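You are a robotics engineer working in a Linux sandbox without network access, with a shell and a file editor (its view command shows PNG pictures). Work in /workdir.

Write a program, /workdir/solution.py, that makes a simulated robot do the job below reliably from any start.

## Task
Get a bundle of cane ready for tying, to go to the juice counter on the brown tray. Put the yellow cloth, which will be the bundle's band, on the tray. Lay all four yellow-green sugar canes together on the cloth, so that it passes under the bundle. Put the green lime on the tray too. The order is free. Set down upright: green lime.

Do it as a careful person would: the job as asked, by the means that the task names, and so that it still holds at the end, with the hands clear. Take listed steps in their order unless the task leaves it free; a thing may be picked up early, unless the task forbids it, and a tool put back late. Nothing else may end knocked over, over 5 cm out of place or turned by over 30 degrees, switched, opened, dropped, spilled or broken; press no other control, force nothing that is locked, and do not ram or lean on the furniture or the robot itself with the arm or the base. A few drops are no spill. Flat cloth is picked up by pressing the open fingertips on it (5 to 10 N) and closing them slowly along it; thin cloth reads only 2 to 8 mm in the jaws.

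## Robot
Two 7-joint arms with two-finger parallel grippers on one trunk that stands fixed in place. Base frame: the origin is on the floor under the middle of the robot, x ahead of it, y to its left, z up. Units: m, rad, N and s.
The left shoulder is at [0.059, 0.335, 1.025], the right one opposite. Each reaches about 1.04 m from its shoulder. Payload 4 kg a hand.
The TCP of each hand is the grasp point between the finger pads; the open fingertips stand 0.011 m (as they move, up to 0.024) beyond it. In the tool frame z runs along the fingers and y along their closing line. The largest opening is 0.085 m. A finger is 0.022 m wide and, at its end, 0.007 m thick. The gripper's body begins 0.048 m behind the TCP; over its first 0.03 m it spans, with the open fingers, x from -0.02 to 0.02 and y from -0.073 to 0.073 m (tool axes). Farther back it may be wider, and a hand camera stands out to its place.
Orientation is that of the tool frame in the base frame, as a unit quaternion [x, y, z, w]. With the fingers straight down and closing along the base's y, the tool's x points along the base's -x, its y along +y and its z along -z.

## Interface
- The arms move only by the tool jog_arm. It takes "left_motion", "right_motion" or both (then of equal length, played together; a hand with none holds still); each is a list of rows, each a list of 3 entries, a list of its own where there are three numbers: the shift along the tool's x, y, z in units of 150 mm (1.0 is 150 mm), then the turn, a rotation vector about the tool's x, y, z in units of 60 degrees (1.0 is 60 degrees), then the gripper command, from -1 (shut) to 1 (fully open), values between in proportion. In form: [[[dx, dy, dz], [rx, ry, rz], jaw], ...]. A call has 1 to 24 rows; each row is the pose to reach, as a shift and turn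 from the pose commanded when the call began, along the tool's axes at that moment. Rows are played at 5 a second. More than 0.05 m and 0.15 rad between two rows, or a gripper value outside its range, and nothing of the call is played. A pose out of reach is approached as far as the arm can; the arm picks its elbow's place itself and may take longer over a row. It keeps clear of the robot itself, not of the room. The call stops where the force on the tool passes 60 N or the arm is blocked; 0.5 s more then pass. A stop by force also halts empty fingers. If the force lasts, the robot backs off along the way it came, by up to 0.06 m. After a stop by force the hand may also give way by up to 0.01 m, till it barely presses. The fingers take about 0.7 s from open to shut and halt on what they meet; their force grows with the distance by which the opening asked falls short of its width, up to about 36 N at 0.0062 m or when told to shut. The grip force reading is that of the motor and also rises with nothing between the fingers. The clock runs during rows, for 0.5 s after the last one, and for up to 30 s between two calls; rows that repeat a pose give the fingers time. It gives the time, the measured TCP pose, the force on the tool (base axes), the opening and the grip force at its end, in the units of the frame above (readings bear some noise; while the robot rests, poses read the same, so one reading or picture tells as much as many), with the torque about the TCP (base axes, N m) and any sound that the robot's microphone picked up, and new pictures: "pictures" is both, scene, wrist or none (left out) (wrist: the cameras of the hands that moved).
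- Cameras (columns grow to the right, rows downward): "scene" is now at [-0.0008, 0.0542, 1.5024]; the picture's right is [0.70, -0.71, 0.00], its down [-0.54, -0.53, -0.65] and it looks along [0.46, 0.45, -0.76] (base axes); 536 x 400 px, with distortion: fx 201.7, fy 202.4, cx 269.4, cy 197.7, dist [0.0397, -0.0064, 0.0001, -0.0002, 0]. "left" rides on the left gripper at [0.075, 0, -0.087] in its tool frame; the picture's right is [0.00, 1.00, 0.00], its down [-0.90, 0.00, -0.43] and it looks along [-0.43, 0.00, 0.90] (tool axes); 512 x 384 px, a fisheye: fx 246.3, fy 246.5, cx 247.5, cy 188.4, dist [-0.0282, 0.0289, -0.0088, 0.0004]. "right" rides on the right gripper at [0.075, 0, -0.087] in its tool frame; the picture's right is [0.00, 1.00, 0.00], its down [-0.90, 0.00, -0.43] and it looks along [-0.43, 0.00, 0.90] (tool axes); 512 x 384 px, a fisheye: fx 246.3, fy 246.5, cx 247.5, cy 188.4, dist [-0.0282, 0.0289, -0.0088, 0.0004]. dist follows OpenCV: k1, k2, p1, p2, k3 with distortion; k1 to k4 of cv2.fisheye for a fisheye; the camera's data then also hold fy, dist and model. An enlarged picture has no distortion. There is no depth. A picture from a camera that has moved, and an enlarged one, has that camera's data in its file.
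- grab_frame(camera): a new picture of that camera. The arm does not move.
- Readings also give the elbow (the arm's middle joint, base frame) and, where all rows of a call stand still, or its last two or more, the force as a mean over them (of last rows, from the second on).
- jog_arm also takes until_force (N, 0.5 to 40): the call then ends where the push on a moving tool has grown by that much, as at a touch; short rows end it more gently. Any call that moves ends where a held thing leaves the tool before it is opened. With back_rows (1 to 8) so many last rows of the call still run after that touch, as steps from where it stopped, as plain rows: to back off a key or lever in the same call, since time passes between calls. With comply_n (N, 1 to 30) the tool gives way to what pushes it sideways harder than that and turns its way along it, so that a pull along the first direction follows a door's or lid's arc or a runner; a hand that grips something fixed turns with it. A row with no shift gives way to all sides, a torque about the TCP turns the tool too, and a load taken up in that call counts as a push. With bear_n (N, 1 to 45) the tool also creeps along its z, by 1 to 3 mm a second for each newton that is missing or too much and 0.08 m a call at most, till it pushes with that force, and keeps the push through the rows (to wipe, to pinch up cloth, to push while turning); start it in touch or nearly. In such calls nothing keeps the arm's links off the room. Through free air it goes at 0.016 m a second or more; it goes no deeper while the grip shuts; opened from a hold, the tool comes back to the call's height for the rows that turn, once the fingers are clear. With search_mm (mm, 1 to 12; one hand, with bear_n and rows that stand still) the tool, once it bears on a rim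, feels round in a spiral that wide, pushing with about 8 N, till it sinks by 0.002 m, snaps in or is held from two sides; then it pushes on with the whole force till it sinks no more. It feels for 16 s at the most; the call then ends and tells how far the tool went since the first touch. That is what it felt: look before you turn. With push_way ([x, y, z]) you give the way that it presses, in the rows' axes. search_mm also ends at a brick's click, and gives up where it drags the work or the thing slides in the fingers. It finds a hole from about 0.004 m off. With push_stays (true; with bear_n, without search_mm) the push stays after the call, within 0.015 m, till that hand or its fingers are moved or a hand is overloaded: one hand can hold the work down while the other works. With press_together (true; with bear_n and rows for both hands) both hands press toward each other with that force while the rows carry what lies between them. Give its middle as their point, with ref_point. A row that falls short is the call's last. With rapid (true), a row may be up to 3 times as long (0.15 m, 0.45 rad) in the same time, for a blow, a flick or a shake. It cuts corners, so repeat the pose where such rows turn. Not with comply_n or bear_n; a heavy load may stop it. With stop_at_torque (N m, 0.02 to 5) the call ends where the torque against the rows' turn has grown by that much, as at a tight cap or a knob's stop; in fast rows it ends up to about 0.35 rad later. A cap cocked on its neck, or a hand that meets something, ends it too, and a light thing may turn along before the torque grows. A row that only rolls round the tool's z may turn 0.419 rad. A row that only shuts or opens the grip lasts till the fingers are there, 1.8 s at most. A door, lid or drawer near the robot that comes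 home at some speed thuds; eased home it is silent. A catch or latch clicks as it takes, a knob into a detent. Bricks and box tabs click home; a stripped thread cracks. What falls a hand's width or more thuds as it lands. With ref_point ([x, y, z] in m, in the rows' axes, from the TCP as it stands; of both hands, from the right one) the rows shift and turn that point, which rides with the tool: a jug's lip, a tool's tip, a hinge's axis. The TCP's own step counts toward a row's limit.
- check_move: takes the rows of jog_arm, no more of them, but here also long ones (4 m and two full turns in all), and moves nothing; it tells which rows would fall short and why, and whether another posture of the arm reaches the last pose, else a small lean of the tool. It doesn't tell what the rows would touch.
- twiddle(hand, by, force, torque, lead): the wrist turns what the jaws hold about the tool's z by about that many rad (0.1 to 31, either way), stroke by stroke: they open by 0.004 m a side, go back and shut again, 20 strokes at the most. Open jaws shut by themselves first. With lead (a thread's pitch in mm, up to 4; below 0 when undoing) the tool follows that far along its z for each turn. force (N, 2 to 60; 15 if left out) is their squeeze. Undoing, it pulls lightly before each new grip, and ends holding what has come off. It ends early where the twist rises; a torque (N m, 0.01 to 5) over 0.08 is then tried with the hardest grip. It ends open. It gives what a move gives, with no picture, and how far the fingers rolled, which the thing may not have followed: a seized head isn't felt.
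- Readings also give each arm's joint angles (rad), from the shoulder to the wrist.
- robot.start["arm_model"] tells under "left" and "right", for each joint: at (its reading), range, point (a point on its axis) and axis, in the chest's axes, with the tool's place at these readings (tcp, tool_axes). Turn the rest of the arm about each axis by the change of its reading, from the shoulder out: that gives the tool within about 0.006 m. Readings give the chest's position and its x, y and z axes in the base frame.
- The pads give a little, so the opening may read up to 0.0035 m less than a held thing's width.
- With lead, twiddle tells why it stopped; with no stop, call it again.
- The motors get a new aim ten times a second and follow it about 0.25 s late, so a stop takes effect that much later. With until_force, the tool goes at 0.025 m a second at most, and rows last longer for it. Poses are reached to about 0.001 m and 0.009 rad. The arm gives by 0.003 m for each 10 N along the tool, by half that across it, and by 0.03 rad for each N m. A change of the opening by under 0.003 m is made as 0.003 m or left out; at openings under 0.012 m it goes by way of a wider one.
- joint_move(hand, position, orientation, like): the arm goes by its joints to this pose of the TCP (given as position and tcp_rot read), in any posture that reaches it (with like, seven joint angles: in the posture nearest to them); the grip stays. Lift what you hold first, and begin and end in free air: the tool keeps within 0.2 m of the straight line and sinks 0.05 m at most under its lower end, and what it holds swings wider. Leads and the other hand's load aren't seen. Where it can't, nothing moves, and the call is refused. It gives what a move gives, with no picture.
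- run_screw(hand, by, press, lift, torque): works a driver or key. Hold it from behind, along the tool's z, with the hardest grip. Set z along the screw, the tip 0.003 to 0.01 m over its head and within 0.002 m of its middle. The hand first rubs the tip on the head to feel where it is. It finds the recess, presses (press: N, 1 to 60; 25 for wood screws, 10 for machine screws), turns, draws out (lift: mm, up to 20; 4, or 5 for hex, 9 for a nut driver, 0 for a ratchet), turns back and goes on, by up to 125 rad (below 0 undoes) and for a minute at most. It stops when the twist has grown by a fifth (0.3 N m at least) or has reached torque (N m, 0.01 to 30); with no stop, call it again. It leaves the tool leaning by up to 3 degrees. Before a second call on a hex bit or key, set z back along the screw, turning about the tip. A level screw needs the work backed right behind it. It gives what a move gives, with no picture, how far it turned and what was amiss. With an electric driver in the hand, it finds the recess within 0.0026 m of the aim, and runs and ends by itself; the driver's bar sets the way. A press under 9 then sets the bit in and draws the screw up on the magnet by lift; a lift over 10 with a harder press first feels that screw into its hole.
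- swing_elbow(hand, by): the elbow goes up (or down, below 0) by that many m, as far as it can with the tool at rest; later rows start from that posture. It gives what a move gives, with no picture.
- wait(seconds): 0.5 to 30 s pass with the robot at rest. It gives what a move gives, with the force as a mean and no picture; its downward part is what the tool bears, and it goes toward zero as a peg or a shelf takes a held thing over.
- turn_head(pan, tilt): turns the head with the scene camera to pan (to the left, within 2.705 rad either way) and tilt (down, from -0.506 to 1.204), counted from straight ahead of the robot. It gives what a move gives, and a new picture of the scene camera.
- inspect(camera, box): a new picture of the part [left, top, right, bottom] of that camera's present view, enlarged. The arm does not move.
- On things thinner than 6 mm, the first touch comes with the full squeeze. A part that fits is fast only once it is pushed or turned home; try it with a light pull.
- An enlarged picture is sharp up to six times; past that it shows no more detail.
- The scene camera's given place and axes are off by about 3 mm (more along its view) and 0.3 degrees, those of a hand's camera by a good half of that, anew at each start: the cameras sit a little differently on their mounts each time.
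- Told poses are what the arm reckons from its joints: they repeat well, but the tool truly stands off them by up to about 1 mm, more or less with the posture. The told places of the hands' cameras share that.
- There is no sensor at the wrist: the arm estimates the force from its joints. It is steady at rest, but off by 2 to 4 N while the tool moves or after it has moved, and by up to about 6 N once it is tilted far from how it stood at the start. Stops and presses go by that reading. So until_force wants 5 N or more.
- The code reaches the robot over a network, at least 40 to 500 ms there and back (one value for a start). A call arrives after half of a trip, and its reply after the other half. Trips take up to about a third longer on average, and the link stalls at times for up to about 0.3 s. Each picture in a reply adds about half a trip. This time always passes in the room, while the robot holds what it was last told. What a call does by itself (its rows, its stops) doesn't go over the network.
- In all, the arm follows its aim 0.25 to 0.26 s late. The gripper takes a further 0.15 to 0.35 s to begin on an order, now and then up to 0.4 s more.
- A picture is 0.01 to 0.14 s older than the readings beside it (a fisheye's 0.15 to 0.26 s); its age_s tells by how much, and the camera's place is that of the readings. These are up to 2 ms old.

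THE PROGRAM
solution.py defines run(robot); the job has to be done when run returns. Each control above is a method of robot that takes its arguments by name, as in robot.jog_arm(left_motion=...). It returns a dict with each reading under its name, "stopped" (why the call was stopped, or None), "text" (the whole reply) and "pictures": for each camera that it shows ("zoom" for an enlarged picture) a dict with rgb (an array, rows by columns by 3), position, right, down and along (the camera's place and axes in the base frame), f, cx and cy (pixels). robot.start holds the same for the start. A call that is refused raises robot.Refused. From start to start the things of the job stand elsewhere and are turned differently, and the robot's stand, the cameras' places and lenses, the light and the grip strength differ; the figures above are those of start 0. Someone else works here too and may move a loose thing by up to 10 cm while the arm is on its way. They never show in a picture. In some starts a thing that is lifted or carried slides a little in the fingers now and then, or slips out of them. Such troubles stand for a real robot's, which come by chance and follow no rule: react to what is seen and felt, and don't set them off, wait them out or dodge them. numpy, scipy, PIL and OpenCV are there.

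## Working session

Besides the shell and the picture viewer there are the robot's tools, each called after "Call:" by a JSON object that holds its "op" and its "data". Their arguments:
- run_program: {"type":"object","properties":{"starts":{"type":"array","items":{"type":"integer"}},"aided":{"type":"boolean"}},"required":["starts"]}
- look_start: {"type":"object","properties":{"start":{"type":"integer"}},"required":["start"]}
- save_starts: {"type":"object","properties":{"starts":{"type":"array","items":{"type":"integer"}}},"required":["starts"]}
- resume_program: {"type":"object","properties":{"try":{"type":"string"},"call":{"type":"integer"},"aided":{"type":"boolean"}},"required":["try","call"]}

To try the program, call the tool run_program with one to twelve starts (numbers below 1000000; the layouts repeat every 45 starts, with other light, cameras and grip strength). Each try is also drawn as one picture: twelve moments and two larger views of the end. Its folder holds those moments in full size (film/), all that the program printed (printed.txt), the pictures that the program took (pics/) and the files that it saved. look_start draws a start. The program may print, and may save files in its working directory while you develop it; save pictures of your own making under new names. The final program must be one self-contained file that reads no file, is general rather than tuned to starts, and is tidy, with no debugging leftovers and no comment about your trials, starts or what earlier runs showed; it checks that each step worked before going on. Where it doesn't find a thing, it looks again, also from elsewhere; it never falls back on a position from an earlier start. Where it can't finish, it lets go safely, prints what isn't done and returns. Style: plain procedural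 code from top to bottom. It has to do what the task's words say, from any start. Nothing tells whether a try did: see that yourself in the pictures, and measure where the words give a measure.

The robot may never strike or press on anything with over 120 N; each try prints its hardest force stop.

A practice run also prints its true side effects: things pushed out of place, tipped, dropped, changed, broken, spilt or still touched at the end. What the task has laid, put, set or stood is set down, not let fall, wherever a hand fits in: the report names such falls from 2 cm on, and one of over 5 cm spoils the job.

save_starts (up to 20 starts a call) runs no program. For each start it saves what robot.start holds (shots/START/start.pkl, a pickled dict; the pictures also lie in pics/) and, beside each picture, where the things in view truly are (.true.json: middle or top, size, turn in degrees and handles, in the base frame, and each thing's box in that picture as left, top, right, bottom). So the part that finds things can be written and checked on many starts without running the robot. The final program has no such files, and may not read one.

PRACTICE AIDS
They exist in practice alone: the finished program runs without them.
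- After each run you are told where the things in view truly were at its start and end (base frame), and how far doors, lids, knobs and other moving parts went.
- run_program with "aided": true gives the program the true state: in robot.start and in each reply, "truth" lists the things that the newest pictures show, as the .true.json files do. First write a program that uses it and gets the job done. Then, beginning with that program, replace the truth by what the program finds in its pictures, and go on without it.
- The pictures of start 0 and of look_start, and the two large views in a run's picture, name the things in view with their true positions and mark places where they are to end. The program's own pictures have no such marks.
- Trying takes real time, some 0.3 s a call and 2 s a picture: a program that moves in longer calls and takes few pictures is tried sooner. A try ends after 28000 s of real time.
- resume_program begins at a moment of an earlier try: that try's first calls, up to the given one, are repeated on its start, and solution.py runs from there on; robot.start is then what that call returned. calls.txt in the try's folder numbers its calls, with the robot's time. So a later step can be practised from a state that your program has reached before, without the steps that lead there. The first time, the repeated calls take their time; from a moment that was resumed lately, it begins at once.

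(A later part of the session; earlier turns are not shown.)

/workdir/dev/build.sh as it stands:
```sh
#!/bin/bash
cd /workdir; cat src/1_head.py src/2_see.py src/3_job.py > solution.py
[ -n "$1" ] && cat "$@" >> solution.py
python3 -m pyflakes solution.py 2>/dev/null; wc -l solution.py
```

Call:
{"op": "run_program", "data": {"starts": [71,60,51,52,54,56,57,59], "aided": true}}

```text
start 71: the program ran to its end; ended at 321 s after 119 calls; force stops 0; side effects: none; picture: runs/017_start71/film.png
truly, at the start (base frame, m): yellow wiping cloth middle [0.647, -0.002, 0.901], its own corners [[0.536, 0.113, 0.901], [0.531, -0.105, 0.902], [0.751, -0.112, 0.901], [0.756, 0.106, 0.902]], 100% lying open; tray1 top [0.66, 0.34, 0.904], turned -180.0 degrees; sugar cane middle [0.75, -0.16, 0.914], turned -90.0 degrees; sugar cane middle [0.75, -0.225, 0.914], turned -90.0 degrees; sugar cane middle [0.75, -0.29, 0.914], turned -90.0 degrees; sugar cane middle [0.75, -0.35, 0.914], turned -90.0 degrees; green lime middle [0.948, -0.055, 0.926], turned -31.0 degrees; serving tray middle [0.66, 0.34, 0.909], turned -180.0 degrees
truly, at the end (base frame, m): yellow wiping cloth middle [0.683, 0.267, 0.905], its own corners [[0.578, 0.366, 0.905], [0.558, 0.194, 0.906], [0.776, 0.164, 0.905], [0.796, 0.356, 0.907]], 88% lying open; tray1 top [0.66, 0.34, 0.904], turned -180.0 degrees; sugar cane middle [0.66, 0.308, 0.919], turned -90.0 degrees; sugar cane middle [0.661, 0.279, 0.919], turned -90.0 degrees; sugar cane middle [0.665, 0.251, 0.919], turned -90.0 degrees; sugar cane middle [0.663, 0.221, 0.92], turned -90.0 degrees; green lime middle [0.703, 0.465, 0.93], turned -10.0 degrees; washed lettuce middle [0.595, 0.73, 0.93], turned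 -109.0 degrees; side plate middle [0.595, 0.73, 0.91], turned 27.0 degrees; serving tray middle [0.66, 0.34, 0.909], turned -180.0 degrees
truly, parts that move: kitchen scale tare button slides from 0 (shut) to 2 (open) mm: -0 at the start, -0 to -0 on the way, -0 at the end; vegetable bench top drawer slides from 0 (shut) to 432 (open) mm: 0 at the start, 0 to 0 on the way, 0 at the end; salad spinner crank turns from 0 (shut) to 360 (open) degrees: 0 at the start, 0 to 0 on the way, 0 at the end; sanitiser dispenser button slides from 0 (shut) to 4 (open) mm: -0 at the start, -0 to -0 on the way, -0 at the end; spray bottle trigger turns from 0 (shut) to 20 (open) degrees: -0 at the start, -0 to -0 on the way, -0 at the end; salad spinner basket turns from 0 (shut) to 360 (open) degrees: 0 at the start, 0 to 0 on the way, 0 at the end; salad spinner lid turns from 0 (shut) to 85 (open) degrees: -0 at the start, -0 to -0 on the way, -0 at the end
done

start 60: the program ran to its end; ended at 317 s after 120 calls; force stops 0; side effects: none; picture: runs/017_start60/film.png
truly, at the start (base frame, m): yellow wiping cloth middle [0.647, -0.002, 0.901], its own corners [[0.536, 0.112, 0.901], [0.531, -0.106, 0.902], [0.751, -0.112, 0.901], [0.756, 0.106, 0.902]], 100% lying open; tray1 top [0.66, 0.34, 0.904], turned 180.0 degrees; sugar cane middle [0.75, -0.16, 0.914], turned -90.0 degrees; sugar cane middle [0.75, -0.225, 0.914], turned -90.0 degrees; sugar cane middle [0.75, -0.29, 0.914], turned -90.0 degrees; sugar cane middle [0.75, -0.35, 0.914], turned -90.0 degrees; green lime middle [0.993, 0.162, 0.926], turned 40.0 degrees; serving tray middle [0.66, 0.34, 0.909], turned 180.0 degrees
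truly, at the end (base frame, m): yellow wiping cloth middle [0.658, 0.28, 0.905], its own corners [[0.542, 0.375, 0.905], [0.546, 0.19, 0.906], [0.766, 0.19, 0.905], [0.76, 0.373, 0.906]], 88% lying open; tray1 top [0.657, 0.341, 0.904], turned 179.0 degrees; sugar cane middle [0.66, 0.324, 0.919], turned -90.0 degrees; sugar cane middle [0.66, 0.296, 0.919], turned -90.0 degrees; sugar cane middle [0.661, 0.266, 0.919], turned -90.0 degrees; sugar cane middle [0.66, 0.238, 0.919], turned -90.0 degrees; green lime middle [0.701, 0.466, 0.93], turned 68.0 degrees; washed lettuce middle [0.595, 0.73, 0.93], turned -109.0 degrees; side plate middle [0.595, 0.73, 0.91], turned 27.0 degrees; serving tray middle [0.657, 0.341, 0.909], turned 179.0 degrees
truly, parts that move: kitchen scale tare button slides from 0 (shut) to 2 (open) mm: -0 at the start, -0 to -0 on the way, -0 at the end; vegetable bench top drawer slides from 0 (shut) to 432 (open) mm: 0 at the start, 0 to 0 on the way, 0 at the end; salad spinner crank turns from 0 (shut) to 360 (open) degrees: 0 at the start, 0 to 0 on the way, 0 at the end; sanitiser dispenser button slides from 0 (shut) to 4 (open) mm: -0 at the start, -0 to -0 on the way, -0 at the end; spray bottle trigger turns from 0 (shut) to 20 (open) degrees: -0 at the start, -0 to -0 on the way, -0 at the end; salad spinner basket turns from 0 (shut) to 360 (open) degrees: 0 at the start, 0 to 0 on the way, 0 at the end; salad spinner lid turns from 0 (shut) to 85 (open) degrees: -0 at the start, -0 to -0 on the way, -0 at the end
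done

start 51: the program ran to its end; ended at 321 s after 121 calls; force stops 0; side effects: none; picture: runs/017_start51/film.png
truly, at the start (base frame, m): yellow wiping cloth middle [0.647, -0.002, 0.901], its own corners [[0.536, 0.112, 0.901], [0.531, -0.106, 0.902], [0.751, -0.112, 0.901], [0.756, 0.106, 0.902]], 100% lying open; tray1 top [0.654, 0.361, 0.904], turned -173.0 degrees; sugar cane middle [0.75, -0.16, 0.914], turned -90.0 degrees; sugar cane middle [0.75, -0.225, 0.914], turned -90.0 degrees; sugar cane middle [0.75, -0.29, 0.914], turned -90.0 degrees; sugar cane middle [0.75, -0.35, 0.914], turned -90.0 degrees; green lime middle [0.872, -0.075, 0.926], turned -132.0 degrees
truly, at the end (base frame, m): yellow wiping cloth middle [0.682, 0.298, 0.905], its own corners [[0.568, 0.385, 0.905], [0.566, 0.211, 0.906], [0.786, 0.202, 0.905], [0.787, 0.396, 0.905]], 89% lying open; tray1 top [0.654, 0.361, 0.904], turned -173.0 degrees; sugar cane middle [0.659, 0.348, 0.919], turned -82.0 degrees; sugar cane middle [0.663, 0.319, 0.92], turned -82.0 degrees; sugar cane middle [0.666, 0.29, 0.919], turned -82.0 degrees; sugar cane middle [0.671, 0.262, 0.919], turned -82.0 degrees; green lime middle [0.68, 0.494, 0.93], turned -92.0 degrees; washed lettuce middle [0.595, 0.73, 0.93], turned -109.0 degrees; side plate middle [0.595, 0.73, 0.91], turned 27.0 degrees; serving tray middle [0.654, 0.361, 0.909], turned -173.0 degrees
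truly, parts that move: kitchen scale tare button slides from 0 (shut) to 2 (open) mm: -0 at the start, -0 to -0 on the way, -0 at the end; vegetable bench top drawer slides from 0 (shut) to 432 (open) mm: 0 at the start, 0 to 0 on the way, 0 at the end; salad spinner crank turns from 0 (shut) to 360 (open) degrees: 0 at the start, 0 to 0 on the way, 0 at the end; spray bottle trigger turns from 0 (shut) to 20 (open) degrees: -0 at the start, -0 to -0 on the way, -0 at the end; sanitiser dispenser button slides from 0 (shut) to 4 (open) mm: -0 at the start, -0 to -0 on the way, -0 at the end; salad spinner basket turns from 0 (shut) to 360 (open) degrees: 0 at the start, 0 to 0 on the way, 0 at the end; salad spinner lid turns from 0 (shut) to 85 (open) degrees: -0 at the start, -0 to -0 on the way, -0 at the end
done

start 52: the program ran to its end; ended at 350 s after 120 calls; force stops 0; side effects: none; picture: runs/017_start52/film.png
truly, at the start (base frame, m): yellow wiping cloth middle [0.647, -0.052, 0.901], its own corners [[0.536, 0.062, 0.901], [0.531, -0.156, 0.902], [0.751, -0.162, 0.901], [0.756, 0.056, 0.902]], 100% lying open; tray1 top [0.658, 0.344, 0.904], turned -178.0 degrees; sugar cane middle [0.75, -0.21, 0.914], turned -90.0 degrees; sugar cane middle [0.75, -0.275, 0.914], turned -90.0 degrees; sugar cane middle [0.75, -0.34, 0.914], turned -90.0 degrees; sugar cane middle [0.75, -0.4, 0.914], turned -90.0 degrees; green lime middle [0.875, 0.111, 0.926], turned 106.0 degrees; serving tray middle [0.658, 0.344, 0.909], turned -178.0 degrees
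truly, at the end (base frame, m): yellow wiping cloth middle [0.662, 0.29, 0.905], its own corners [[0.545, 0.385, 0.905], [0.553, 0.194, 0.906], [0.773, 0.2, 0.905], [0.763, 0.387, 0.905]], 91% lying open; tray1 top [0.658, 0.344, 0.904], turned -178.0 degrees; sugar cane middle [0.663, 0.34, 0.919], turned -88.0 degrees; sugar cane middle [0.661, 0.312, 0.919], turned -88.0 degrees; sugar cane middle [0.663, 0.283, 0.919], turned -88.0 degrees; sugar cane middle [0.667, 0.254, 0.919], turned -88.0 degrees; green lime middle [0.701, 0.475, 0.93], turned 133.0 degrees; washed lettuce middle [0.595, 0.68, 0.93], turned -109.0 degrees; side plate middle [0.595, 0.68, 0.91], turned 27.0 degrees; serving tray middle [0.658, 0.344, 0.909], turned -178.0 degrees
truly, parts that move: kitchen scale tare button slides from 0 (shut) to 2 (open) mm: -0 at the start, -0 to -0 on the way, -0 at the end; vegetable bench top drawer slides from 0 (shut) to 432 (open) mm: 0 at the start, 0 to 0 on the way, 0 at the end; salad spinner crank turns from 0 (shut) to 360 (open) degrees: 0 at the start, 0 to 0 on the way, 0 at the end; vegetable bench middle drawer slides from 0 (shut) to 432 (open) mm: 0 at the start, 0 to 0 on the way, 0 at the end; spray bottle trigger turns from 0 (shut) to 20 (open) degrees: -0 at the start, -0 to -0 on the way, -0 at the end; salad spinner basket turns from 0 (shut) to 360 (open) degrees: 0 at the start, 0 to 0 on the way, 0 at the end; salad spinner lid turns from 0 (shut) to 85 (open) degrees: -0 at the start, -0 to -0 on the way, -0 at the end; sanitiser dispenser button slides from 0 (shut) to 4 (open) mm: -0 at the start, -0 to -0 on the way, -0 at the end
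done

start 54: the program ran to its end; ended at 298 s after 117 calls; force stops 0; side effects: none; picture: runs/017_start54/film.png
truly, at the start (base frame, m): yellow wiping cloth middle [0.647, -0.002, 0.901], its own corners [[0.536, 0.112, 0.901], [0.531, -0.106, 0.902], [0.751, -0.112, 0.901], [0.756, 0.106, 0.902]], 100% lying open; tray1 top [0.66, 0.34, 0.904], turned 180.0 degrees; sugar cane middle [0.75, -0.16, 0.914], turned -90.0 degrees; sugar cane middle [0.75, -0.225, 0.914], turned -90.0 degrees; sugar cane middle [0.75, -0.29, 0.914], turned -90.0 degrees; sugar cane middle [0.75, -0.35, 0.914], turned -90.0 degrees; green lime middle [0.822, 0.054, 0.926], turned -57.0 degrees
truly, at the end (base frame, m): yellow wiping cloth middle [0.663, 0.28, 0.905], its own corners [[0.546, 0.371, 0.905], [0.551, 0.19, 0.906], [0.771, 0.191, 0.905], [0.765, 0.38, 0.906]], 89% lying open; tray1 top [0.66, 0.34, 0.904], turned 180.0 degrees; sugar cane middle [0.665, 0.324, 0.919], turned -90.0 degrees; sugar cane middle [0.663, 0.295, 0.919], turned -90.0 degrees; sugar cane middle [0.664, 0.267, 0.919], turned -90.0 degrees; sugar cane middle [0.661, 0.238, 0.919], turned -90.0 degrees; green lime middle [0.703, 0.467, 0.93], turned -24.0 degrees; washed lettuce middle [0.595, 0.73, 0.93], turned -109.0 degrees; side plate middle [0.595, 0.73, 0.91], turned 27.0 degrees; serving tray middle [0.66, 0.34, 0.909], turned 180.0 degrees
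truly, parts that move: kitchen scale tare button slides from 0 (shut) to 2 (open) mm: -0 at the start, -0 to -0 on the way, -0 at the end; vegetable bench top drawer slides from 0 (shut) to 432 (open) mm: 0 at the start, 0 to 0 on the way, 0 at the end; spray bottle trigger turns from 0 (shut) to 20 (open) degrees: -0 at the start, -0 to -0 on the way, -0 at the end; salad spinner crank turns from 0 (shut) to 360 (open) degrees: 0 at the start, 0 to 0 on the way, 0 at the end; sanitiser dispenser button slides from 0 (shut) to 4 (open) mm: -0 at the start, -0 to -0 on the way, -0 at the end; salad spinner basket turns from 0 (shut) to 360 (open) degrees: 0 at the start, 0 to 0 on the way, 0 at the end; salad spinner lid turns from 0 (shut) to 85 (open) degrees: -0 at the start, -0 to -0 on the way, -0 at the end
done

start 56: the program ran to its end; ended at 306 s after 113 calls; force stops 0; side effects: none; picture: runs/017_start56/film.png
truly, at the start (base frame, m): yellow wiping cloth middle [0.697, 0.048, 0.901], its own corners [[0.586, 0.163, 0.901], [0.581, -0.055, 0.902], [0.801, -0.062, 0.901], [0.806, 0.156, 0.902]], 100% lying open; tray1 top [0.71, 0.39, 0.904], turned -180.0 degrees; sugar cane middle [0.8, -0.11, 0.914], turned -90.0 degrees; sugar cane middle [0.8, -0.175, 0.914], turned -90.0 degrees; sugar cane middle [0.8, -0.24, 0.914], turned -90.0 degrees; sugar cane middle [0.8, -0.3, 0.914], turned -90.0 degrees; green lime middle [0.941, -0.027, 0.926], turned 9.0 degrees; serving tray middle [0.71, 0.39, 0.909], turned -180.0 degrees
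truly, at the end (base frame, m): yellow wiping cloth middle [0.713, 0.332, 0.905], its own corners [[0.597, 0.424, 0.905], [0.603, 0.241, 0.906], [0.823, 0.244, 0.905], [0.815, 0.425, 0.908]], 88% lying open; tray1 top [0.71, 0.39, 0.904], turned 180.0 degrees; sugar cane middle [0.711, 0.377, 0.919], turned -89.0 degrees; sugar cane middle [0.711, 0.348, 0.919], turned -89.0 degrees; sugar cane middle [0.711, 0.319, 0.919], turned -89.0 degrees; sugar cane middle [0.715, 0.29, 0.919], turned -89.0 degrees; green lime middle [0.75, 0.516, 0.93], turned 45.0 degrees; washed lettuce middle [0.645, 0.78, 0.93], turned -109.0 degrees; side plate middle [0.645, 0.78, 0.91], turned 27.0 degrees; serving tray middle [0.71, 0.39, 0.909], turned 180.0 degrees
truly, parts that move: kitchen scale tare button slides from 0 (shut) to 2 (open) mm: -0 at the start, -0 to -0 on the way, -0 at the end; vegetable bench top drawer slides from 0 (shut) to 432 (open) mm: 0 at the start, 0 to 0 on the way, 0 at the end; salad spinner crank turns from 0 (shut) to 360 (open) degrees: 0 at the start, 0 to 0 on the way, 0 at the end; spray bottle trigger turns from 0 (shut) to 20 (open) degrees: -0 at the start, -0 to -0 on the way, -0 at the end; sanitiser dispenser button slides from 0 (shut) to 4 (open) mm: -0 at the start, -0 to -0 on the way, -0 at the end; salad spinner basket turns from 0 (shut) to 360 (open) degrees: 0 at the start, 0 to 0 on the way, 0 at the end; salad spinner lid turns from 0 (shut) to 85 (open) degrees: -0 at the start, -0 to -0 on the way, -0 at the end
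done

start 57: the program ran to its end; ended at 287 s after 110 calls; force stops 0; side effects: none; picture: runs/017_start57/film.png
truly, at the start (base frame, m): yellow wiping cloth middle [0.647, 0.048, 0.901], its own corners [[0.536, 0.162, 0.901], [0.531, -0.056, 0.902], [0.751, -0.062, 0.901], [0.756, 0.156, 0.902]], 100% lying open; tray1 top [0.66, 0.39, 0.904], turned 180.0 degrees; sugar cane middle [0.75, -0.11, 0.914], turned -90.0 degrees; sugar cane middle [0.75, -0.175, 0.914], turned -90.0 degrees; sugar cane middle [0.75, -0.24, 0.914], turned -90.0 degrees; sugar cane middle [0.75, -0.3, 0.914], turned -90.0 degrees; green lime middle [0.866, 0.202, 0.926], turned 7.0 degrees
truly, at the end (base frame, m): yellow wiping cloth middle [0.662, 0.324, 0.905], its own corners [[0.544, 0.418, 0.905], [0.552, 0.229, 0.906], [0.772, 0.233, 0.905], [0.762, 0.424, 0.906]], 90% lying open; tray1 top [0.66, 0.39, 0.904], turned 180.0 degrees; sugar cane middle [0.663, 0.367, 0.919], turned -89.0 degrees; sugar cane middle [0.665, 0.338, 0.919], turned -89.0 degrees; sugar cane middle [0.664, 0.309, 0.919], turned -90.0 degrees; sugar cane middle [0.667, 0.28, 0.919], turned -90.0 degrees; green lime middle [0.703, 0.514, 0.93], turned 34.0 degrees; washed lettuce middle [0.595, 0.78, 0.93], turned -109.0 degrees; side plate middle [0.595, 0.78, 0.91], turned 27.0 degrees; serving tray middle [0.66, 0.39, 0.909], turned 180.0 degrees
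truly, parts that move: kitchen scale tare button slides from 0 (shut) to 2 (open) mm: -0 at the start, -0 to -0 on the way, -0 at the end; vegetable bench top drawer slides from 0 (shut) to 432 (open) mm: 0 at the start, 0 to 0 on the way, 0 at the end; spray bottle trigger turns from 0 (shut) to 20 (open) degrees: -0 at the start, -0 to -0 on the way, -0 at the end; salad spinner crank turns from 0 (shut) to 360 (open) degrees: 0 at the start, 0 to 0 on the way, 0 at the end; salad spinner basket turns from 0 (shut) to 360 (open) degrees: 0 at the start, 0 to 0 on the way, 0 at the end; salad spinner lid turns from 0 (shut) to 85 (open) degrees: -0 at the start, -0 to -0 on the way, -0 at the end; sanitiser dispenser button slides from 0 (shut) to 4 (open) mm: -0 at the start, -0 to -0 on the way, -0 at the end
done

start 59: the program ran to its end; ended at 296 s after 99 calls; force stops 0; side effects: none; picture: runs/017_start59/film.png
truly, at the start (base frame, m): yellow wiping cloth middle [0.598, -0.176, 0.901], its own corners [[0.6, -0.017, 0.901], [0.442, -0.167, 0.902], [0.593, -0.327, 0.901], [0.751, -0.177, 0.902]], 100% lying open; tray1 top [0.842, 0.046, 0.904], turned -43.0 degrees; sugar cane middle [0.559, -0.361, 0.914], turned -135.0 degrees; sugar cane middle [0.513, -0.407, 0.914], turned -135.0 degrees; sugar cane middle [0.467, -0.453, 0.914], turned -135.0 degrees; sugar cane middle [0.424, -0.495, 0.914], turned -135.0 degrees; green lime middle [0.827, -0.527, 0.926], turned 127.0 degrees; sanitiser dispenser button middle [0.713, -0.572, 1.345], slid to -0.0 (shut 0.0, open 0.004)
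truly, at the end (base frame, m): yellow wiping cloth middle [0.8, -0.007, 0.905], its own corners [[0.778, 0.14, 0.905], [0.657, 0.004, 0.906], [0.816, -0.148, 0.905], [0.94, -0.006, 0.905]], 88% lying open; tray1 top [0.842, 0.046, 0.904], turned -43.0 degrees; sugar cane middle [0.825, 0.028, 0.919], turned -133.0 degrees; sugar cane middle [0.805, 0.007, 0.919], turned -133.0 degrees; sugar cane middle [0.786, -0.015, 0.919], turned -133.0 degrees; sugar cane middle [0.766, -0.035, 0.919], turned -133.0 degrees; green lime middle [0.901, 0.162, 0.93], turned -162.0 degrees; sanitiser dispenser button middle [0.713, -0.572, 1.345], slid to -0.0 (shut 0.0, open 0.004)
truly, parts that move: sanitiser dispenser button slides from 0 (shut) to 4 (open) mm: -0 at the start, -0 to -0 on the way, -0 at the end; kitchen scale tare button slides from 0 (shut) to 2 (open) mm: -0 at the start, -0 to -0 on the way, -0 at the end; vegetable bench top drawer slides from 0 (shut) to 432 (open) mm: 0 at the start, 0 to 0 on the way, 0 at the end; spray bottle trigger turns from 0 (shut) to 20 (open) degrees: -0 at the start, -0 to -0 on the way, -0 at the end; salad spinner crank turns from 0 (shut) to 360 (open) degrees: 0 at the start, 0 to 0 on the way, 0 at the end
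done
```

```bash
cd /workdir; for d in runs/017_*; do echo "== $d"; grep '!!' $d/log.txt; grep -c . $d/log.txt; done; grep -n -E '@|plan_carry|found_again|!!' runs/017_start71/log.txt | cut -c1-220 | tail -60
```

```text
== runs/017_start51
   !! done
205
== runs/017_start52
   !! done
206
== runs/017_start54
   !! done
203
== runs/017_start56
   !! done
193
== runs/017_start57
   !! done
190
== runs/017_start59
   !! done
178
== runs/017_start60
   !! done
214
== runs/017_start71
   !! done
218
56:   # plan_carry left h=-0.00 t=0.40 s=1.4 room=0.189 (0.663 0.335 -0|0.00 0.00)
58:   # found_again (0.721 0.006 -0|0.98 0.02)
59:   # plan_carry left h=-0.00 t=0.40 s=1.4 room=0.185 (0.663 0.335 -0|0.00 0.00)
61:   # found_again (0.720 0.006 -0|0.85 0.01)
66:   @ K[0.66, 0.335, 0.962] y-91.0 t90 
71:   @ K[0.66, 0.334, 0.919] y-91.0 t90 
73:   # plan_carry right h=0.31 t=0.86 s=1.0 room=0.017 (0.757 0.038 0|0.00 0.00)
74:   # plan_carry right h=-0.00 t=0.30 s=1.5 room=0.032 (0.710 0.007 -0|0.00 0.00)
76:   # found_again (0.751 -0.225 0|0.99 0.01)
77:   # plan_carry right h=0.00 t=0.30 s=1.5 room=0.032 (0.710 0.007 -0|0.00 0.00)
79:   # found_again (0.751 -0.225 -0|0.88 0.01)
87:   @ K[0.709, 0.007, 0.914] y-90.0 t90 
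89:   # plan_carry left h=-0.31 t=0.98 s=0.9 room=-0.005 (0.704 0.464 0|0.00 0.00)
90:   # plan_carry left h=-0.01 t=0.40 s=1.4 room=0.195 (0.662 0.294 -0|0.00 0.00)
92:   # found_again (0.711 0.007 -0|0.98 0.02)
93:   # plan_carry left h=-0.01 t=0.40 s=1.4 room=0.191 (0.662 0.294 -0|0.00 0.00)
95:   # found_again (0.711 0.007 -1|0.85 0.01)
100:   @ K[0.66, 0.293, 0.96] y-90.0 t90 
105:   @ T[0.66, 0.34, 0.904] y180.0 tNone  K[0.66, 0.338, 0.919] y-92.0 t90  K[0.66, 0.293, 0.919] y-91.0 t90 
107:   # plan_carry right h=0.31 t=0.86 s=1.0 room=0.017 (0.757 0.038 0|0.00 0.00)
108:   # plan_carry right h=-0.00 t=0.30 s=1.5 room=0.080 (0.706 -0.005 -1|0.00 0.00)
110:   # found_again (0.752 -0.290 0|0.97 0.03)
111:   # plan_carry right h=0.00 t=0.30 s=1.5 room=0.079 (0.707 -0.005 -1|0.00 0.00)
113:   # found_again (0.751 -0.290 -0|0.87 0.02)
121:   @ K[0.707, -0.006, 0.914] y-91.0 t90 
123:   # plan_carry left h=-0.31 t=0.98 s=0.9 room=-0.005 (0.705 0.464 0|0.00 0.00)
124:   # plan_carry left h=-0.01 t=0.40 s=1.4 room=0.185 (0.663 0.252 -0|0.00 0.00)
126:   # found_again (0.709 -0.006 -1|0.98 0.02)
127:   # plan_carry left h=-0.02 t=0.40 s=1.4 room=0.181 (0.663 0.252 -0|0.00 0.00)
129:   # found_again (0.709 -0.006 -1|0.84 0.01)
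134:   @ K[0.661, 0.251, 0.956] y-90.0 t90 
139:   @ K[0.662, 0.252, 0.919] y-90.0 t90 
141:   # plan_carry right h=0.31 t=0.86 s=1.0 room=0.017 (0.758 0.038 0|0.00 0.00)
142:   # plan_carry right h=-0.01 t=0.30 s=1.5 room=0.124 (0.704 -0.010 -0|0.00 0.00)
144:   # found_again (0.752 -0.350 0|0.95 0.05)
145:   # plan_carry right h=0.00 t=0.30 s=1.5 room=0.124 (0.704 -0.010 -0|0.00 0.00)
147:   # found_again (0.751 -0.350 -0|0.85 0.03)
155:   @ K[0.704, -0.009, 0.914] y-91.0 t90 
157:   # plan_carry left h=-0.31 t=0.98 s=0.9 room=-0.005 (0.705 0.464 0|0.00 0.00)
158:   # plan_carry left h=-0.01 t=0.40 s=1.4 room=0.183 (0.663 0.210 -0|0.00 0.00)
160:   # found_again (0.706 -0.010 -1|0.98 0.02)
161:   # plan_carry left h=-0.01 t=0.40 s=1.4 room=0.179 (0.663 0.210 -0|0.00 0.00)
163:   # found_again (0.706 -0.010 -1|0.85 0.02)
168:   @ K[0.662, 0.21, 0.961] y-91.0 t90 
173:   @ K[0.662, 0.209, 0.919] y-91.0 t90 
175:   # plan_carry right h=0.31 t=0.86 s=1.0 room=0.017 (0.757 0.039 0|0.00 0.00)
185:   @ C[0.683, 0.267, 0.905] yNone tNone 0.88 K[0.66, 0.308, 0.919] y-90.0 t90  K[0.661, 0.279, 0.919] y-90.0 t90  K[0.665, 0.251, 0.919] y-90.0 t90  K[0.663, 0.221, 0.92] y-90.0 t90 
187:   # plan_carry right h=0.31 t=0.86 s=1.0 room=0.017 (0.758 0.038 0|0.00 0.00)
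189:   # found_again (0.948 -0.055 0|0.99 0.01)
190:   # plan_carry right h=0.30 t=0.86 s=1.0 room=0.012 (0.752 0.045 0|0.00 0.00)
192:   @ L[0.92, -0.017, 0.926] y-31.0 t0 
193:   # found_again (0.920 -0.017 2|0.65 0.06)
194:   # plan_carry left h=-0.09 t=0.90 s=0.9 room=0.025 (0.703 0.465 0|0.00 0.00)
197:   # plan_carry left h=-0.09 t=0.90 s=0.9 room=0.025 (0.704 0.465 0|0.00 0.00)
199:   # found_again (0.922 -0.018 -1|1.00 0.00)
200:   # plan_carry left h=-0.19 t=0.88 s=1.0 room=0.026 (0.704 0.465 0|0.00 0.00)
202:   # found_again (0.922 -0.019 -0|0.98 0.02)
208:   @ L[0.703, 0.465, 0.972] y-10.0 t1 
215:   @ L[0.703, 0.465, 0.93] y-10.0 t0 
218:   !! done
```

View /workdir/runs/017_start71/film.png

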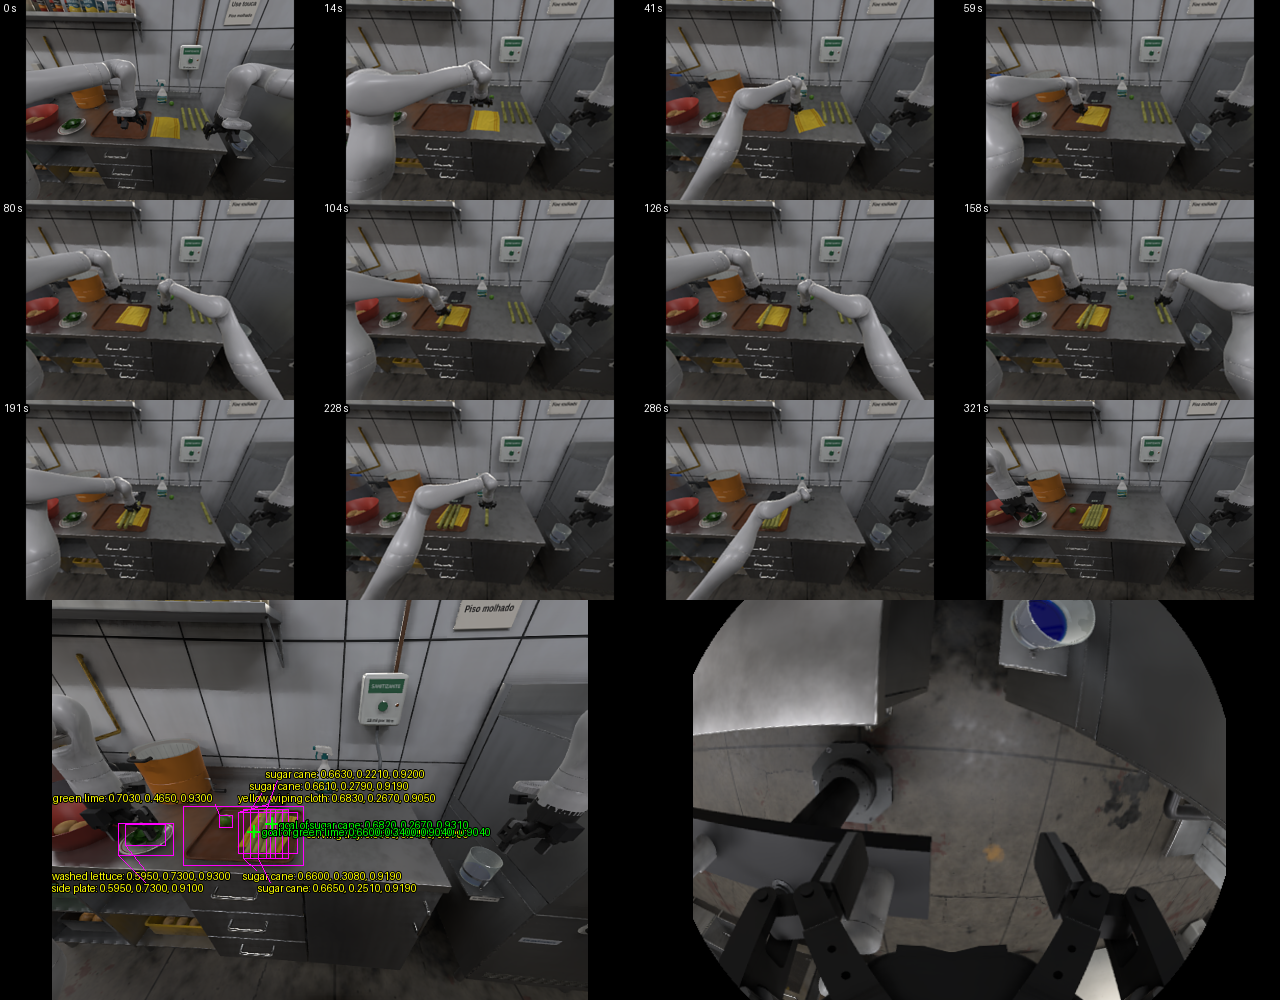

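```bash
cd /workdir; grep -n -E '^1(0[5-9]|1[0-3]) |@ .*L\[' runs/016_start71/log.txt | cut -c1-200; sed -n 105,116p runs/016_start71/calls.txt | cut -c1-150
```

```text
5:   @ C[0.647, -0.002, 0.901] yNone tNone 1.0 T[0.66, 0.34, 0.904] y-180.0 tNone  K[0.75, -0.16, 0.914] y-90.0 t90  K[0.75, -0.225, 0.914] y-90.0 t90  K[0.75, -0.29, 0.914] y-90.0 t90  K[0.75, -0.35,
188:105 270.7 feel_to<press_on l p=[0.661, 0.374, 0.93] w=0.0000 F=[0.5, 1.5, 2.4] q=[-0.4, 0.8, -0.6, 1.2, 0.5, 1.1, -0.2] row 4 (left hand): TOUCH p
189:106 273.3 push_together<place_canes l p=[0.66, 0.339, 0.936] w=0.0000 F=[0.5, 2.3, -0.3] q=[-0.3, 0.8, -0.6, 1.3, 0.5, 1.1, -0.3] 
190:107 274.4 push_together<place_canes l p=[0.66, 0.348, 0.936] w=0.0000 F=[1.9, 1.0, 0.6] q=[-0.4, 0.8, -0.6, 1.3, 0.5, 1.1, -0.3] 
191:108 276.8 look_at_tray<g l p=[0.607, 0.34, 1.13] w=0.0848 F=[2.3, 1.9, 0.4] q=[-0.5, 0.4, -0.8, 1.3, 0.3, 1.2, -0.2] 
195:109 281.8 bring<place_lime r p=[0.852, -0.075, 1.068] w=0.0851 F=[2.6, -1.2, -2.0] q=[0.2, 0.8, -0.2, 1.0, 0.3, 0.5, -0.2] 
198:110 284.6 bring<place_lime r p=[0.911, -0.066, 0.981] w=0.0680 F=[2.1, -1.8, -1.5] q=[0.2, 1.0, -0.2, 0.8, 0.3, 0.5, -0.2] 
199:   @ L[1.044, -0.051, 0.926] y-42.0 t0 
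203:111 289.4 look_at_tray<g l p=[0.606, 0.34, 1.13] w=0.0848 F=[2.0, 1.7, 1.2] q=[-0.5, 0.4, -0.8, 1.3, 0.3, 1.2, -0.2] r p=[0.447, -0.492, 1.108] w=0.0851 F=[3.0, 1.8, -1.2] q=[-0.6, 0.3, -0.3, 1.4,
205:112 292.9 search<place_lime l p=[0.423, 0.544, 1.11] w=0.0848 F=[2.7, 1.6, 2.1] q=[-1.0, 0.3, -0.7, 1.3, 0.2, 1.6, 0.3] r p=[0.446, -0.491, 1.11] w=0.0851 F=[1.7, 1.0, -0.9] q=[-0.6, 0.3, -0.3, 1.
206:113 293.9 search<place_lime<run 
105 270.7 s jog_arm
106 273.3 s jog_arm
107 274.4 s jog_arm
108 276.8 s jog_arm
109 281.8 s jog_arm
110 284.6 s jog_arm
111 289.4 s jog_arm
112 292.9 s jog_arm
113 293.9 s turn_head
114 297.4 s jog_arm
115 299.5 s jog_arm
116 303.0 s jog_arm
```

Call:
{"op": "resume_program", "data": {"try": "runs/016_start71", "call": 110, "aided": true}}

```text
start 71: the program ran to its end; ended at 340 s after 21 calls; force stops 0; side effects: none; picture: runs/018_start71/film.png
truly, at the start (base frame, m): yellow wiping cloth middle [0.647, -0.002, 0.901], its own corners [[0.536, 0.113, 0.901], [0.531, -0.105, 0.902], [0.751, -0.112, 0.901], [0.756, 0.106, 0.902]], 100% lying open; tray1 top [0.66, 0.34, 0.904], turned -180.0 degrees; sugar cane middle [0.75, -0.16, 0.914], turned -90.0 degrees; sugar cane middle [0.75, -0.225, 0.914], turned -90.0 degrees; sugar cane middle [0.75, -0.29, 0.914], turned -90.0 degrees; sugar cane middle [0.75, -0.35, 0.914], turned -90.0 degrees; green lime middle [0.948, -0.055, 0.926], turned -31.0 degrees; serving tray middle [0.66, 0.34, 0.909], turned -180.0 degrees
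truly, at the end (base frame, m): yellow wiping cloth middle [0.661, 0.273, 0.906], its own corners [[0.545, 0.368, 0.905], [0.552, 0.179, 0.906], [0.772, 0.186, 0.905], [0.764, 0.37, 0.906]], 88% lying open; tray1 top [0.66, 0.34, 0.904], turned 180.0 degrees; sugar cane middle [0.663, 0.313, 0.919], turned -91.0 degrees; sugar cane middle [0.662, 0.284, 0.919], turned -91.0 degrees; sugar cane middle [0.662, 0.256, 0.919], turned -91.0 degrees; sugar cane middle [0.665, 0.225, 0.919], turned -91.0 degrees; green lime middle [1.044, -0.051, 0.926], turned -42.0 degrees; washed lettuce middle [0.595, 0.73, 0.93], turned -109.0 degrees; side plate middle [0.595, 0.73, 0.91], turned 27.0 degrees; serving tray middle [0.66, 0.34, 0.909], turned 180.0 degrees
truly, parts that move: vegetable bench top drawer slides from 0 (shut) to 432 (open) mm: 0 at the start, 0 to 0 on the way, 0 at the end; salad spinner crank turns from 0 (shut) to 360 (open) degrees: 0 at the start, 0 to 0 on the way, 0 at the end; sanitiser dispenser button slides from 0 (shut) to 4 (open) mm: -0 at the start, -0 to -0 on the way, -0 at the end; kitchen scale tare button slides from 0 (shut) to 2 (open) mm: -0 at the start, -0 to -0 on the way, -0 at the end
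no hand gets at the lime; looking again
no hand gets at the lime; looking again
no hand gets at the lime; looking again
no hand gets at the lime; looking again
no hand gets at the lime; looking again
not done: the lime on the tray
```

```bash
cd /workdir; cut -c1-260 runs/018_start71/log.txt | head -40; cat dev/tfar.py
```

```text
/workdir/runs/018_start71
1 289.0 search<run l p=[0.423, 0.543, 1.111] w=0.0848 F=[-0.2, 0.2, 1.5] q=[-1.0, 0.3, -0.7, 1.3, 0.2, 1.6, 0.3] r p=[0.447, -0.492, 1.109] w=0.0851 F=[0.7, 0.0, -1.5] q=[-0.6, 0.3, -0.3, 1.4, 0.1, 1.5, 0.4] 
2 290.1 search<run<run 
   @ C[0.661, 0.273, 0.906] yNone tNone 0.88 T[0.66, 0.34, 0.904] y180.0 tNone  K[0.663, 0.313, 0.919] y-91.0 t90  K[0.662, 0.284, 0.919] y-91.0 t90  K[0.662, 0.256, 0.919] y-91.0 t90  K[0.665, 0.225, 0.919] y-91.0 t90  L[1.044, -0.051, 0.926] y-42.0 t0 
   # find_fixtures (0.856 -0.189 0|0.00 0.00)
   # note_unknown T (0.652 0.349 89|0.55 0.01) C (0.648 0.288 9|0.38 0.12) area 0.42 L (1.040 -0.039 1|0.95 0.05) K  band [0.651 0.283 0.098] B (0.994 0.040 0|0.00 0.00)
3 294.1 look_at_tray<g l p=[0.602, 0.314, 1.129] w=0.0848 F=[1.3, -0.9, 0.1] q=[-0.5, 0.4, -0.8, 1.3, 0.4, 1.2, -0.3] 
   # look_at_tray T (0.663 0.340 90|0.55 0.00) C (0.669 0.277 12|0.30 0.13) area 0.31 L (1.040 -0.039 1|0.95 0.05) K (0.664 0.312 -1|0.91 0.09) (0.664 0.282 -1|0.91 0.09) (0.665 0.252 -1|0.91 0.09) (0.666 0.223 -1|0.84 0.16) band [0.663 0.272 0.096] B (0.994 0
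   # plan_carry None
   !! no hand gets at the lime; looking again
4 296.2 look_at_tray<g l p=[0.606, 0.336, 1.129] w=0.0848 F=[3.1, 0.7, 0.5] q=[-0.5, 0.4, -0.8, 1.3, 0.3, 1.2, -0.2] 
   # look_at_tray T (0.663 0.340 90|0.54 0.01) C (0.657 0.258 90|0.30 0.13) area 0.3 L None K (0.664 0.311 -1|0.95 0.05) (0.663 0.281 -1|0.89 0.11) (0.664 0.251 -1|0.88 0.12) (0.668 0.222 -1|0.68 0.20) band [0.663 0.272 0.096] B (0.994 0.040 0|0.00 0.00)
5 299.5 search<place_lime l p=[0.423, 0.543, 1.109] w=0.0848 F=[1.9, 0.9, 0.6] q=[-1.0, 0.3, -0.7, 1.3, 0.2, 1.5, 0.3] r p=[0.446, -0.49, 1.11] w=0.0851 F=[-0.5, -0.5, -0.9] q=[-0.6, 0.3, -0.3, 1.4, 0.1, 1.5, 0.4] 
6 300.6 search<place_lime<run 
   # note_unknown T (0.663 0.340 90|0.54 0.01) C (0.657 0.258 90|0.30 0.13) area 0.3 L (1.040 -0.039 1|0.96 0.04) K (0.664 0.311 -1|0.95 0.05) (0.663 0.281 -1|0.89 0.11) (0.664 0.251 -1|0.88 0.12) (0.668 0.222 -1|0.68 0.20) band [0.663 0.272 0.096] B (0.994 0.
7 303.9 look_at_tray<g l p=[0.608, 0.335, 1.128] w=0.0848 F=[1.9, 1.4, 0.3] q=[-0.5, 0.4, -0.8, 1.3, 0.3, 1.2, -0.2] 
   # look_at_tray T (0.663 0.340 -90|0.54 0.00) C (0.671 0.277 13|0.30 0.13) area 0.3 L (1.040 -0.039 1|0.96 0.04) K (0.663 0.311 -1|0.94 0.06) (0.664 0.281 -1|0.91 0.09) (0.664 0.251 -1|0.89 0.11) (0.667 0.222 -1|0.68 0.21) band [0.663 0.272 0.096] B (0.994 0
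   # plan_carry None
   !! no hand gets at the lime; looking again
8 306.3 look_at_tray<g l p=[0.605, 0.276, 1.13] w=0.0848 F=[2.3, 0.9, 1.5] q=[-0.4, 0.4, -0.8, 1.3, 0.4, 1.2, -0.4] 
   # look_at_tray T (0.664 0.340 90|0.55 0.00) C (0.661 0.259 -89|0.31 0.13) area 0.31 L None K (0.666 0.224 -1|0.91 0.09) (0.664 0.255 -1|0.92 0.08) (0.664 0.285 -1|0.94 0.06) (0.664 0.313 -1|0.87 0.13) band [0.664 0.272 0.096] B (0.994 0.040 0|0.00 0.00)
9 309.8 search<place_lime l p=[0.422, 0.542, 1.11] w=0.0848 F=[1.4, -0.2, 2.0] q=[-1.0, 0.3, -0.7, 1.3, 0.2, 1.6, 0.3] r p=[0.445, -0.49, 1.11] w=0.0851 F=[1.1, 1.1, -1.2] q=[-0.6, 0.3, -0.3, 1.4, 0.1, 1.5, 0.4] 
10 310.9 search<place_lime<run 
   # note_unknown T (0.664 0.340 90|0.55 0.00) C (0.661 0.259 -89|0.31 0.13) area 0.31 L (1.040 -0.039 1|0.96 0.04) K (0.666 0.224 -1|0.91 0.09) (0.664 0.255 -1|0.92 0.08) (0.664 0.285 -1|0.94 0.06) (0.664 0.313 -1|0.87 0.13) band [0.664 0.272 0.096] B (0.994 
11 314.4 look_at_tray<g l p=[0.607, 0.275, 1.13] w=0.0848 F=[2.0, 1.0, 0.9] q=[-0.4, 0.4, -0.7, 1.3, 0.4, 1.2, -0.4] 
   # look_at_tray T (0.664 0.340 90|0.55 0.00) C (0.662 0.259 1|0.31 0.13) area 0.32 L (1.040 -0.039 1|0.96 0.04) K (0.666 0.225 -1|0.91 0.09) (0.664 0.255 -1|0.94 0.06) (0.664 0.286 -1|0.94 0.06) (0.665 0.314 -1|0.87 0.13) band [0.664 0.272 0.096] B (0.994 0.
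   # plan_carry None
   !! no hand gets at the lime; looking again
12 316.5 look_at_tray<g l p=[0.607, 0.305, 1.13] w=0.0848 F=[-0.1, -1.8, 1.4] q=[-0.4, 0.4, -0.7, 1.3, 0.4, 1.2, -0.3] 
   # look_at_tray T (0.663 0.340 90|0.53 0.00) C (0.660 0.259 1|0.30 0.12) area 0.31 L None K (0.666 0.224 -1|0.86 0.14) (0.664 0.254 -1|0.93 0.07) (0.664 0.284 -1|0.93 0.07) (0.664 0.313 -1|0.90 0.10) band [0.662 0.272 0.096] B (0.994 0.040 0|0.00 0.00)
13 319.8 search<place_lime l p=[0.423, 0.543, 1.11] w=0.0848 F=[2.7, 1.8, 1.4] q=[-1.0, 0.3, -0.7, 1.3, 0.2, 1.6, 0.3] r p=[0.445, -0.49, 1.11] w=0.0851 F=[1.4, 1.0, -0.8] q=[-0.6, 0.3, -0.3, 1.4, 0.1, 1.5, 0.4] 
14 320.9 search<place_lime<run 
   # note_unknown T (0.663 0.340 90|0.53 0.00) C (0.660 0.259 1|0.30 0.12) area 0.31 L (1.039 -0.039 -0|0.95 0.05) K (0.666 0.224 -1|0.86 0.14) (0.664 0.254 -1|0.93 0.07) (0.664 0.284 -1|0.93 0.07) (0.664 0.313 -1|0.90 0.10) band [0.662 0.272 0.096] B (0.994 0
15 324.4 look_at_tray<g l p=[0.604, 0.304, 1.13] w=0.0848 F=[1.8, 0.2, 2.0] q=[-0.4, 0.4, -0.8, 1.3, 0.4, 1.2, -0.3] 
   # look_at_tray T (0.664 0.340 90|0.54 0.01) C (0.659 0.259 -90|0.30 0.12) area 0.31 L (1.039 -0.039 -0|0.95 0.05) K (0.664 0.313 -1|0.90 0.10) (0.663 0.283 -1|0.91 0.09) (0.664 0.252 -1|0.91 0.09) (0.666 0.223 -1|0.86 0.14) band [0.664 0.272 0.096] B (0.994
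   # plan_carry None
   !! no hand gets at the lime; looking again
16 326.6 look_at_tray<g l p=[0.606, 0.335, 1.13] w=0.0848 F=[1.4, -0.2, -0.3] q=[-0.5, 0.4, -0.8, 1.3, 0.3, 1.2, -0.2] 
   # look_at_tray T (0.663 0.340 -90|0.53 0.01) C (0.660 0.261 2|0.30 0.13) area 0.31 L None K (0.664 0.311 -1|0.95 0.05) (0.663 0.281 -1|0.91 0.09) (0.664 0.251 -1|0.88 0.12) (0.668 0.222 -1|0.70 0.18) band [0.663 0.271 0.097] B (0.994 0.040 0|0.00 0.00)
17 329.9 search<place_lime l p=[0.423, 0.543, 1.109] w=0.0848 F=[1.9, 0.5, 1.2] q=[-1.0, 0.3, -0.7, 1.3, 0.2, 1.5, 0.3] r p=[0.446, -0.49, 1.11] w=0.0851 F=[0.7, 0.7, -0.9] q=[-0.6, 0.3, -0.3, 1.4, 0.1, 1.5, 0.4] 
import sys; sys.path.insert(0,'/workdir/dev')
from tplan import *
s=int(sys.argv[1]); a,B=setup(s); state['canes']=[]
vs=np.arange(0.28,-0.33,-0.04)
print('     ',' '.join('%5.2f '%v for v in vs))
for u in np.arange(1.08,0.87,-0.03):
    row=[]
    for v in vs:
        L=state['lime']={'kind':'lime','at':B(u,v,0.926),'yaw':0.}
        if box_distance(L['at'],state['bottle'])<0.026: row.append('  ### '); continue
        p=plan_carry(L,lime_goal())
        row.append('   -  ' if p is None else '%s%s%4d'%(p['hand'][0],'S' if p['tilt']>1.2 else ' ',min(99,p['room']*1000)))
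    print('%.2f '%u,' '.join(row))
```

```bash
cd /workdir; sh dev/build.sh; python3 dev/tfar.py 26; ls runs/016_start71/pics | grep -E '^1(09|10)'; python3 - <<'E'
import cv2,numpy as np
a=[cv2.imread(f'/workdir/runs/016_start71/pics/{n}_right.png') for n in (109,110)]
cv2.imwrite('/tmp/m.png',np.hstack(a))
E
```

```text
1267 solution.py
       0.28   0.24   0.20   0.16   0.12   0.08   0.04   0.00  -0.04  -0.08  -0.12  -0.16  -0.20  -0.24  -0.28  -0.32 
1.08  lS  29 lS  28 lS  27 lS  -6    -      -      -      -      -      -      -   rS   6 rS  15 rS  25 rS  28 rS  31
1.05  l   48 l   48 l   30 lS  12    -     ###    ###    ###  rS -13 rS  20 rS  37 rS  22 r   16 r   22 r   32 r   42
1.02  l   48 l   48 l   30 l   -3   ###    ###    ###    ###  rS  -5 r   19 r   27 r   18 r   16 r   28 r   39 r   41
0.99  l   48 l   48 l   32 l    7   ###    ###    ###    ###  r  -10 r   22 r   38 r   28 r   25 r   31 r   32 r   40
0.96  l   47 l   47 l   45 l   21   ###    ###    ###    ###  r   11 r   28 r   29 r   31 r   25 r   32 r   26 r   40
0.93  l   47 l   47 l   47 l   32 l   24 l   19 l   19 r   24 r   32 r   33 r   27 l   38 r   25 r   29 r   33 r   40
0.90  l   47 l   47 l   47 l   47 l   40 l   41 l   39 l   38 l   36 l   53 r   29 l   40 l   24 r   25 r   32 r   40
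0.87  l   42 l   40 l   38 l   38 l   47 l   50 l   60 l   67 l   66 l   77 l   63 l   31 r   26 r   25 r   26 r   44
109_right.json
109_right.png
110_right.json
110_right.png
```

View /tmp/m.png

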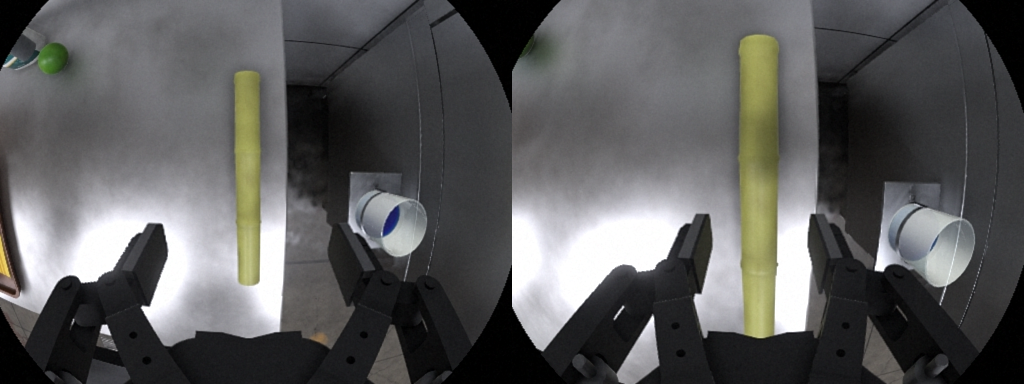

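```bash
cd /workdir; ls runs/016_start71/pics/*_right.png | tail -5; python3 - <<'E'
import cv2,numpy as np,glob
fs=sorted(glob.glob('/workdir/runs/016_start71/pics/*_right.png'))[-2:]
a=[cv2.imread(f) for f in fs]
cv2.imwrite('/tmp/m.png',cv2.resize(np.hstack(a),None,fx=1.4,fy=1.4))
E
grep -h -o '"name": "spray bottle[^}]*}' -r runs/016_start71/ shots/26 2>/dev/null | sort | uniq -c | head
```

```text
runs/016_start71/pics/110_right.png
runs/016_start71/pics/118_right.png
runs/016_start71/pics/141_right.png
runs/016_start71/pics/143_right.png
runs/016_start71/pics/144_right.png
```

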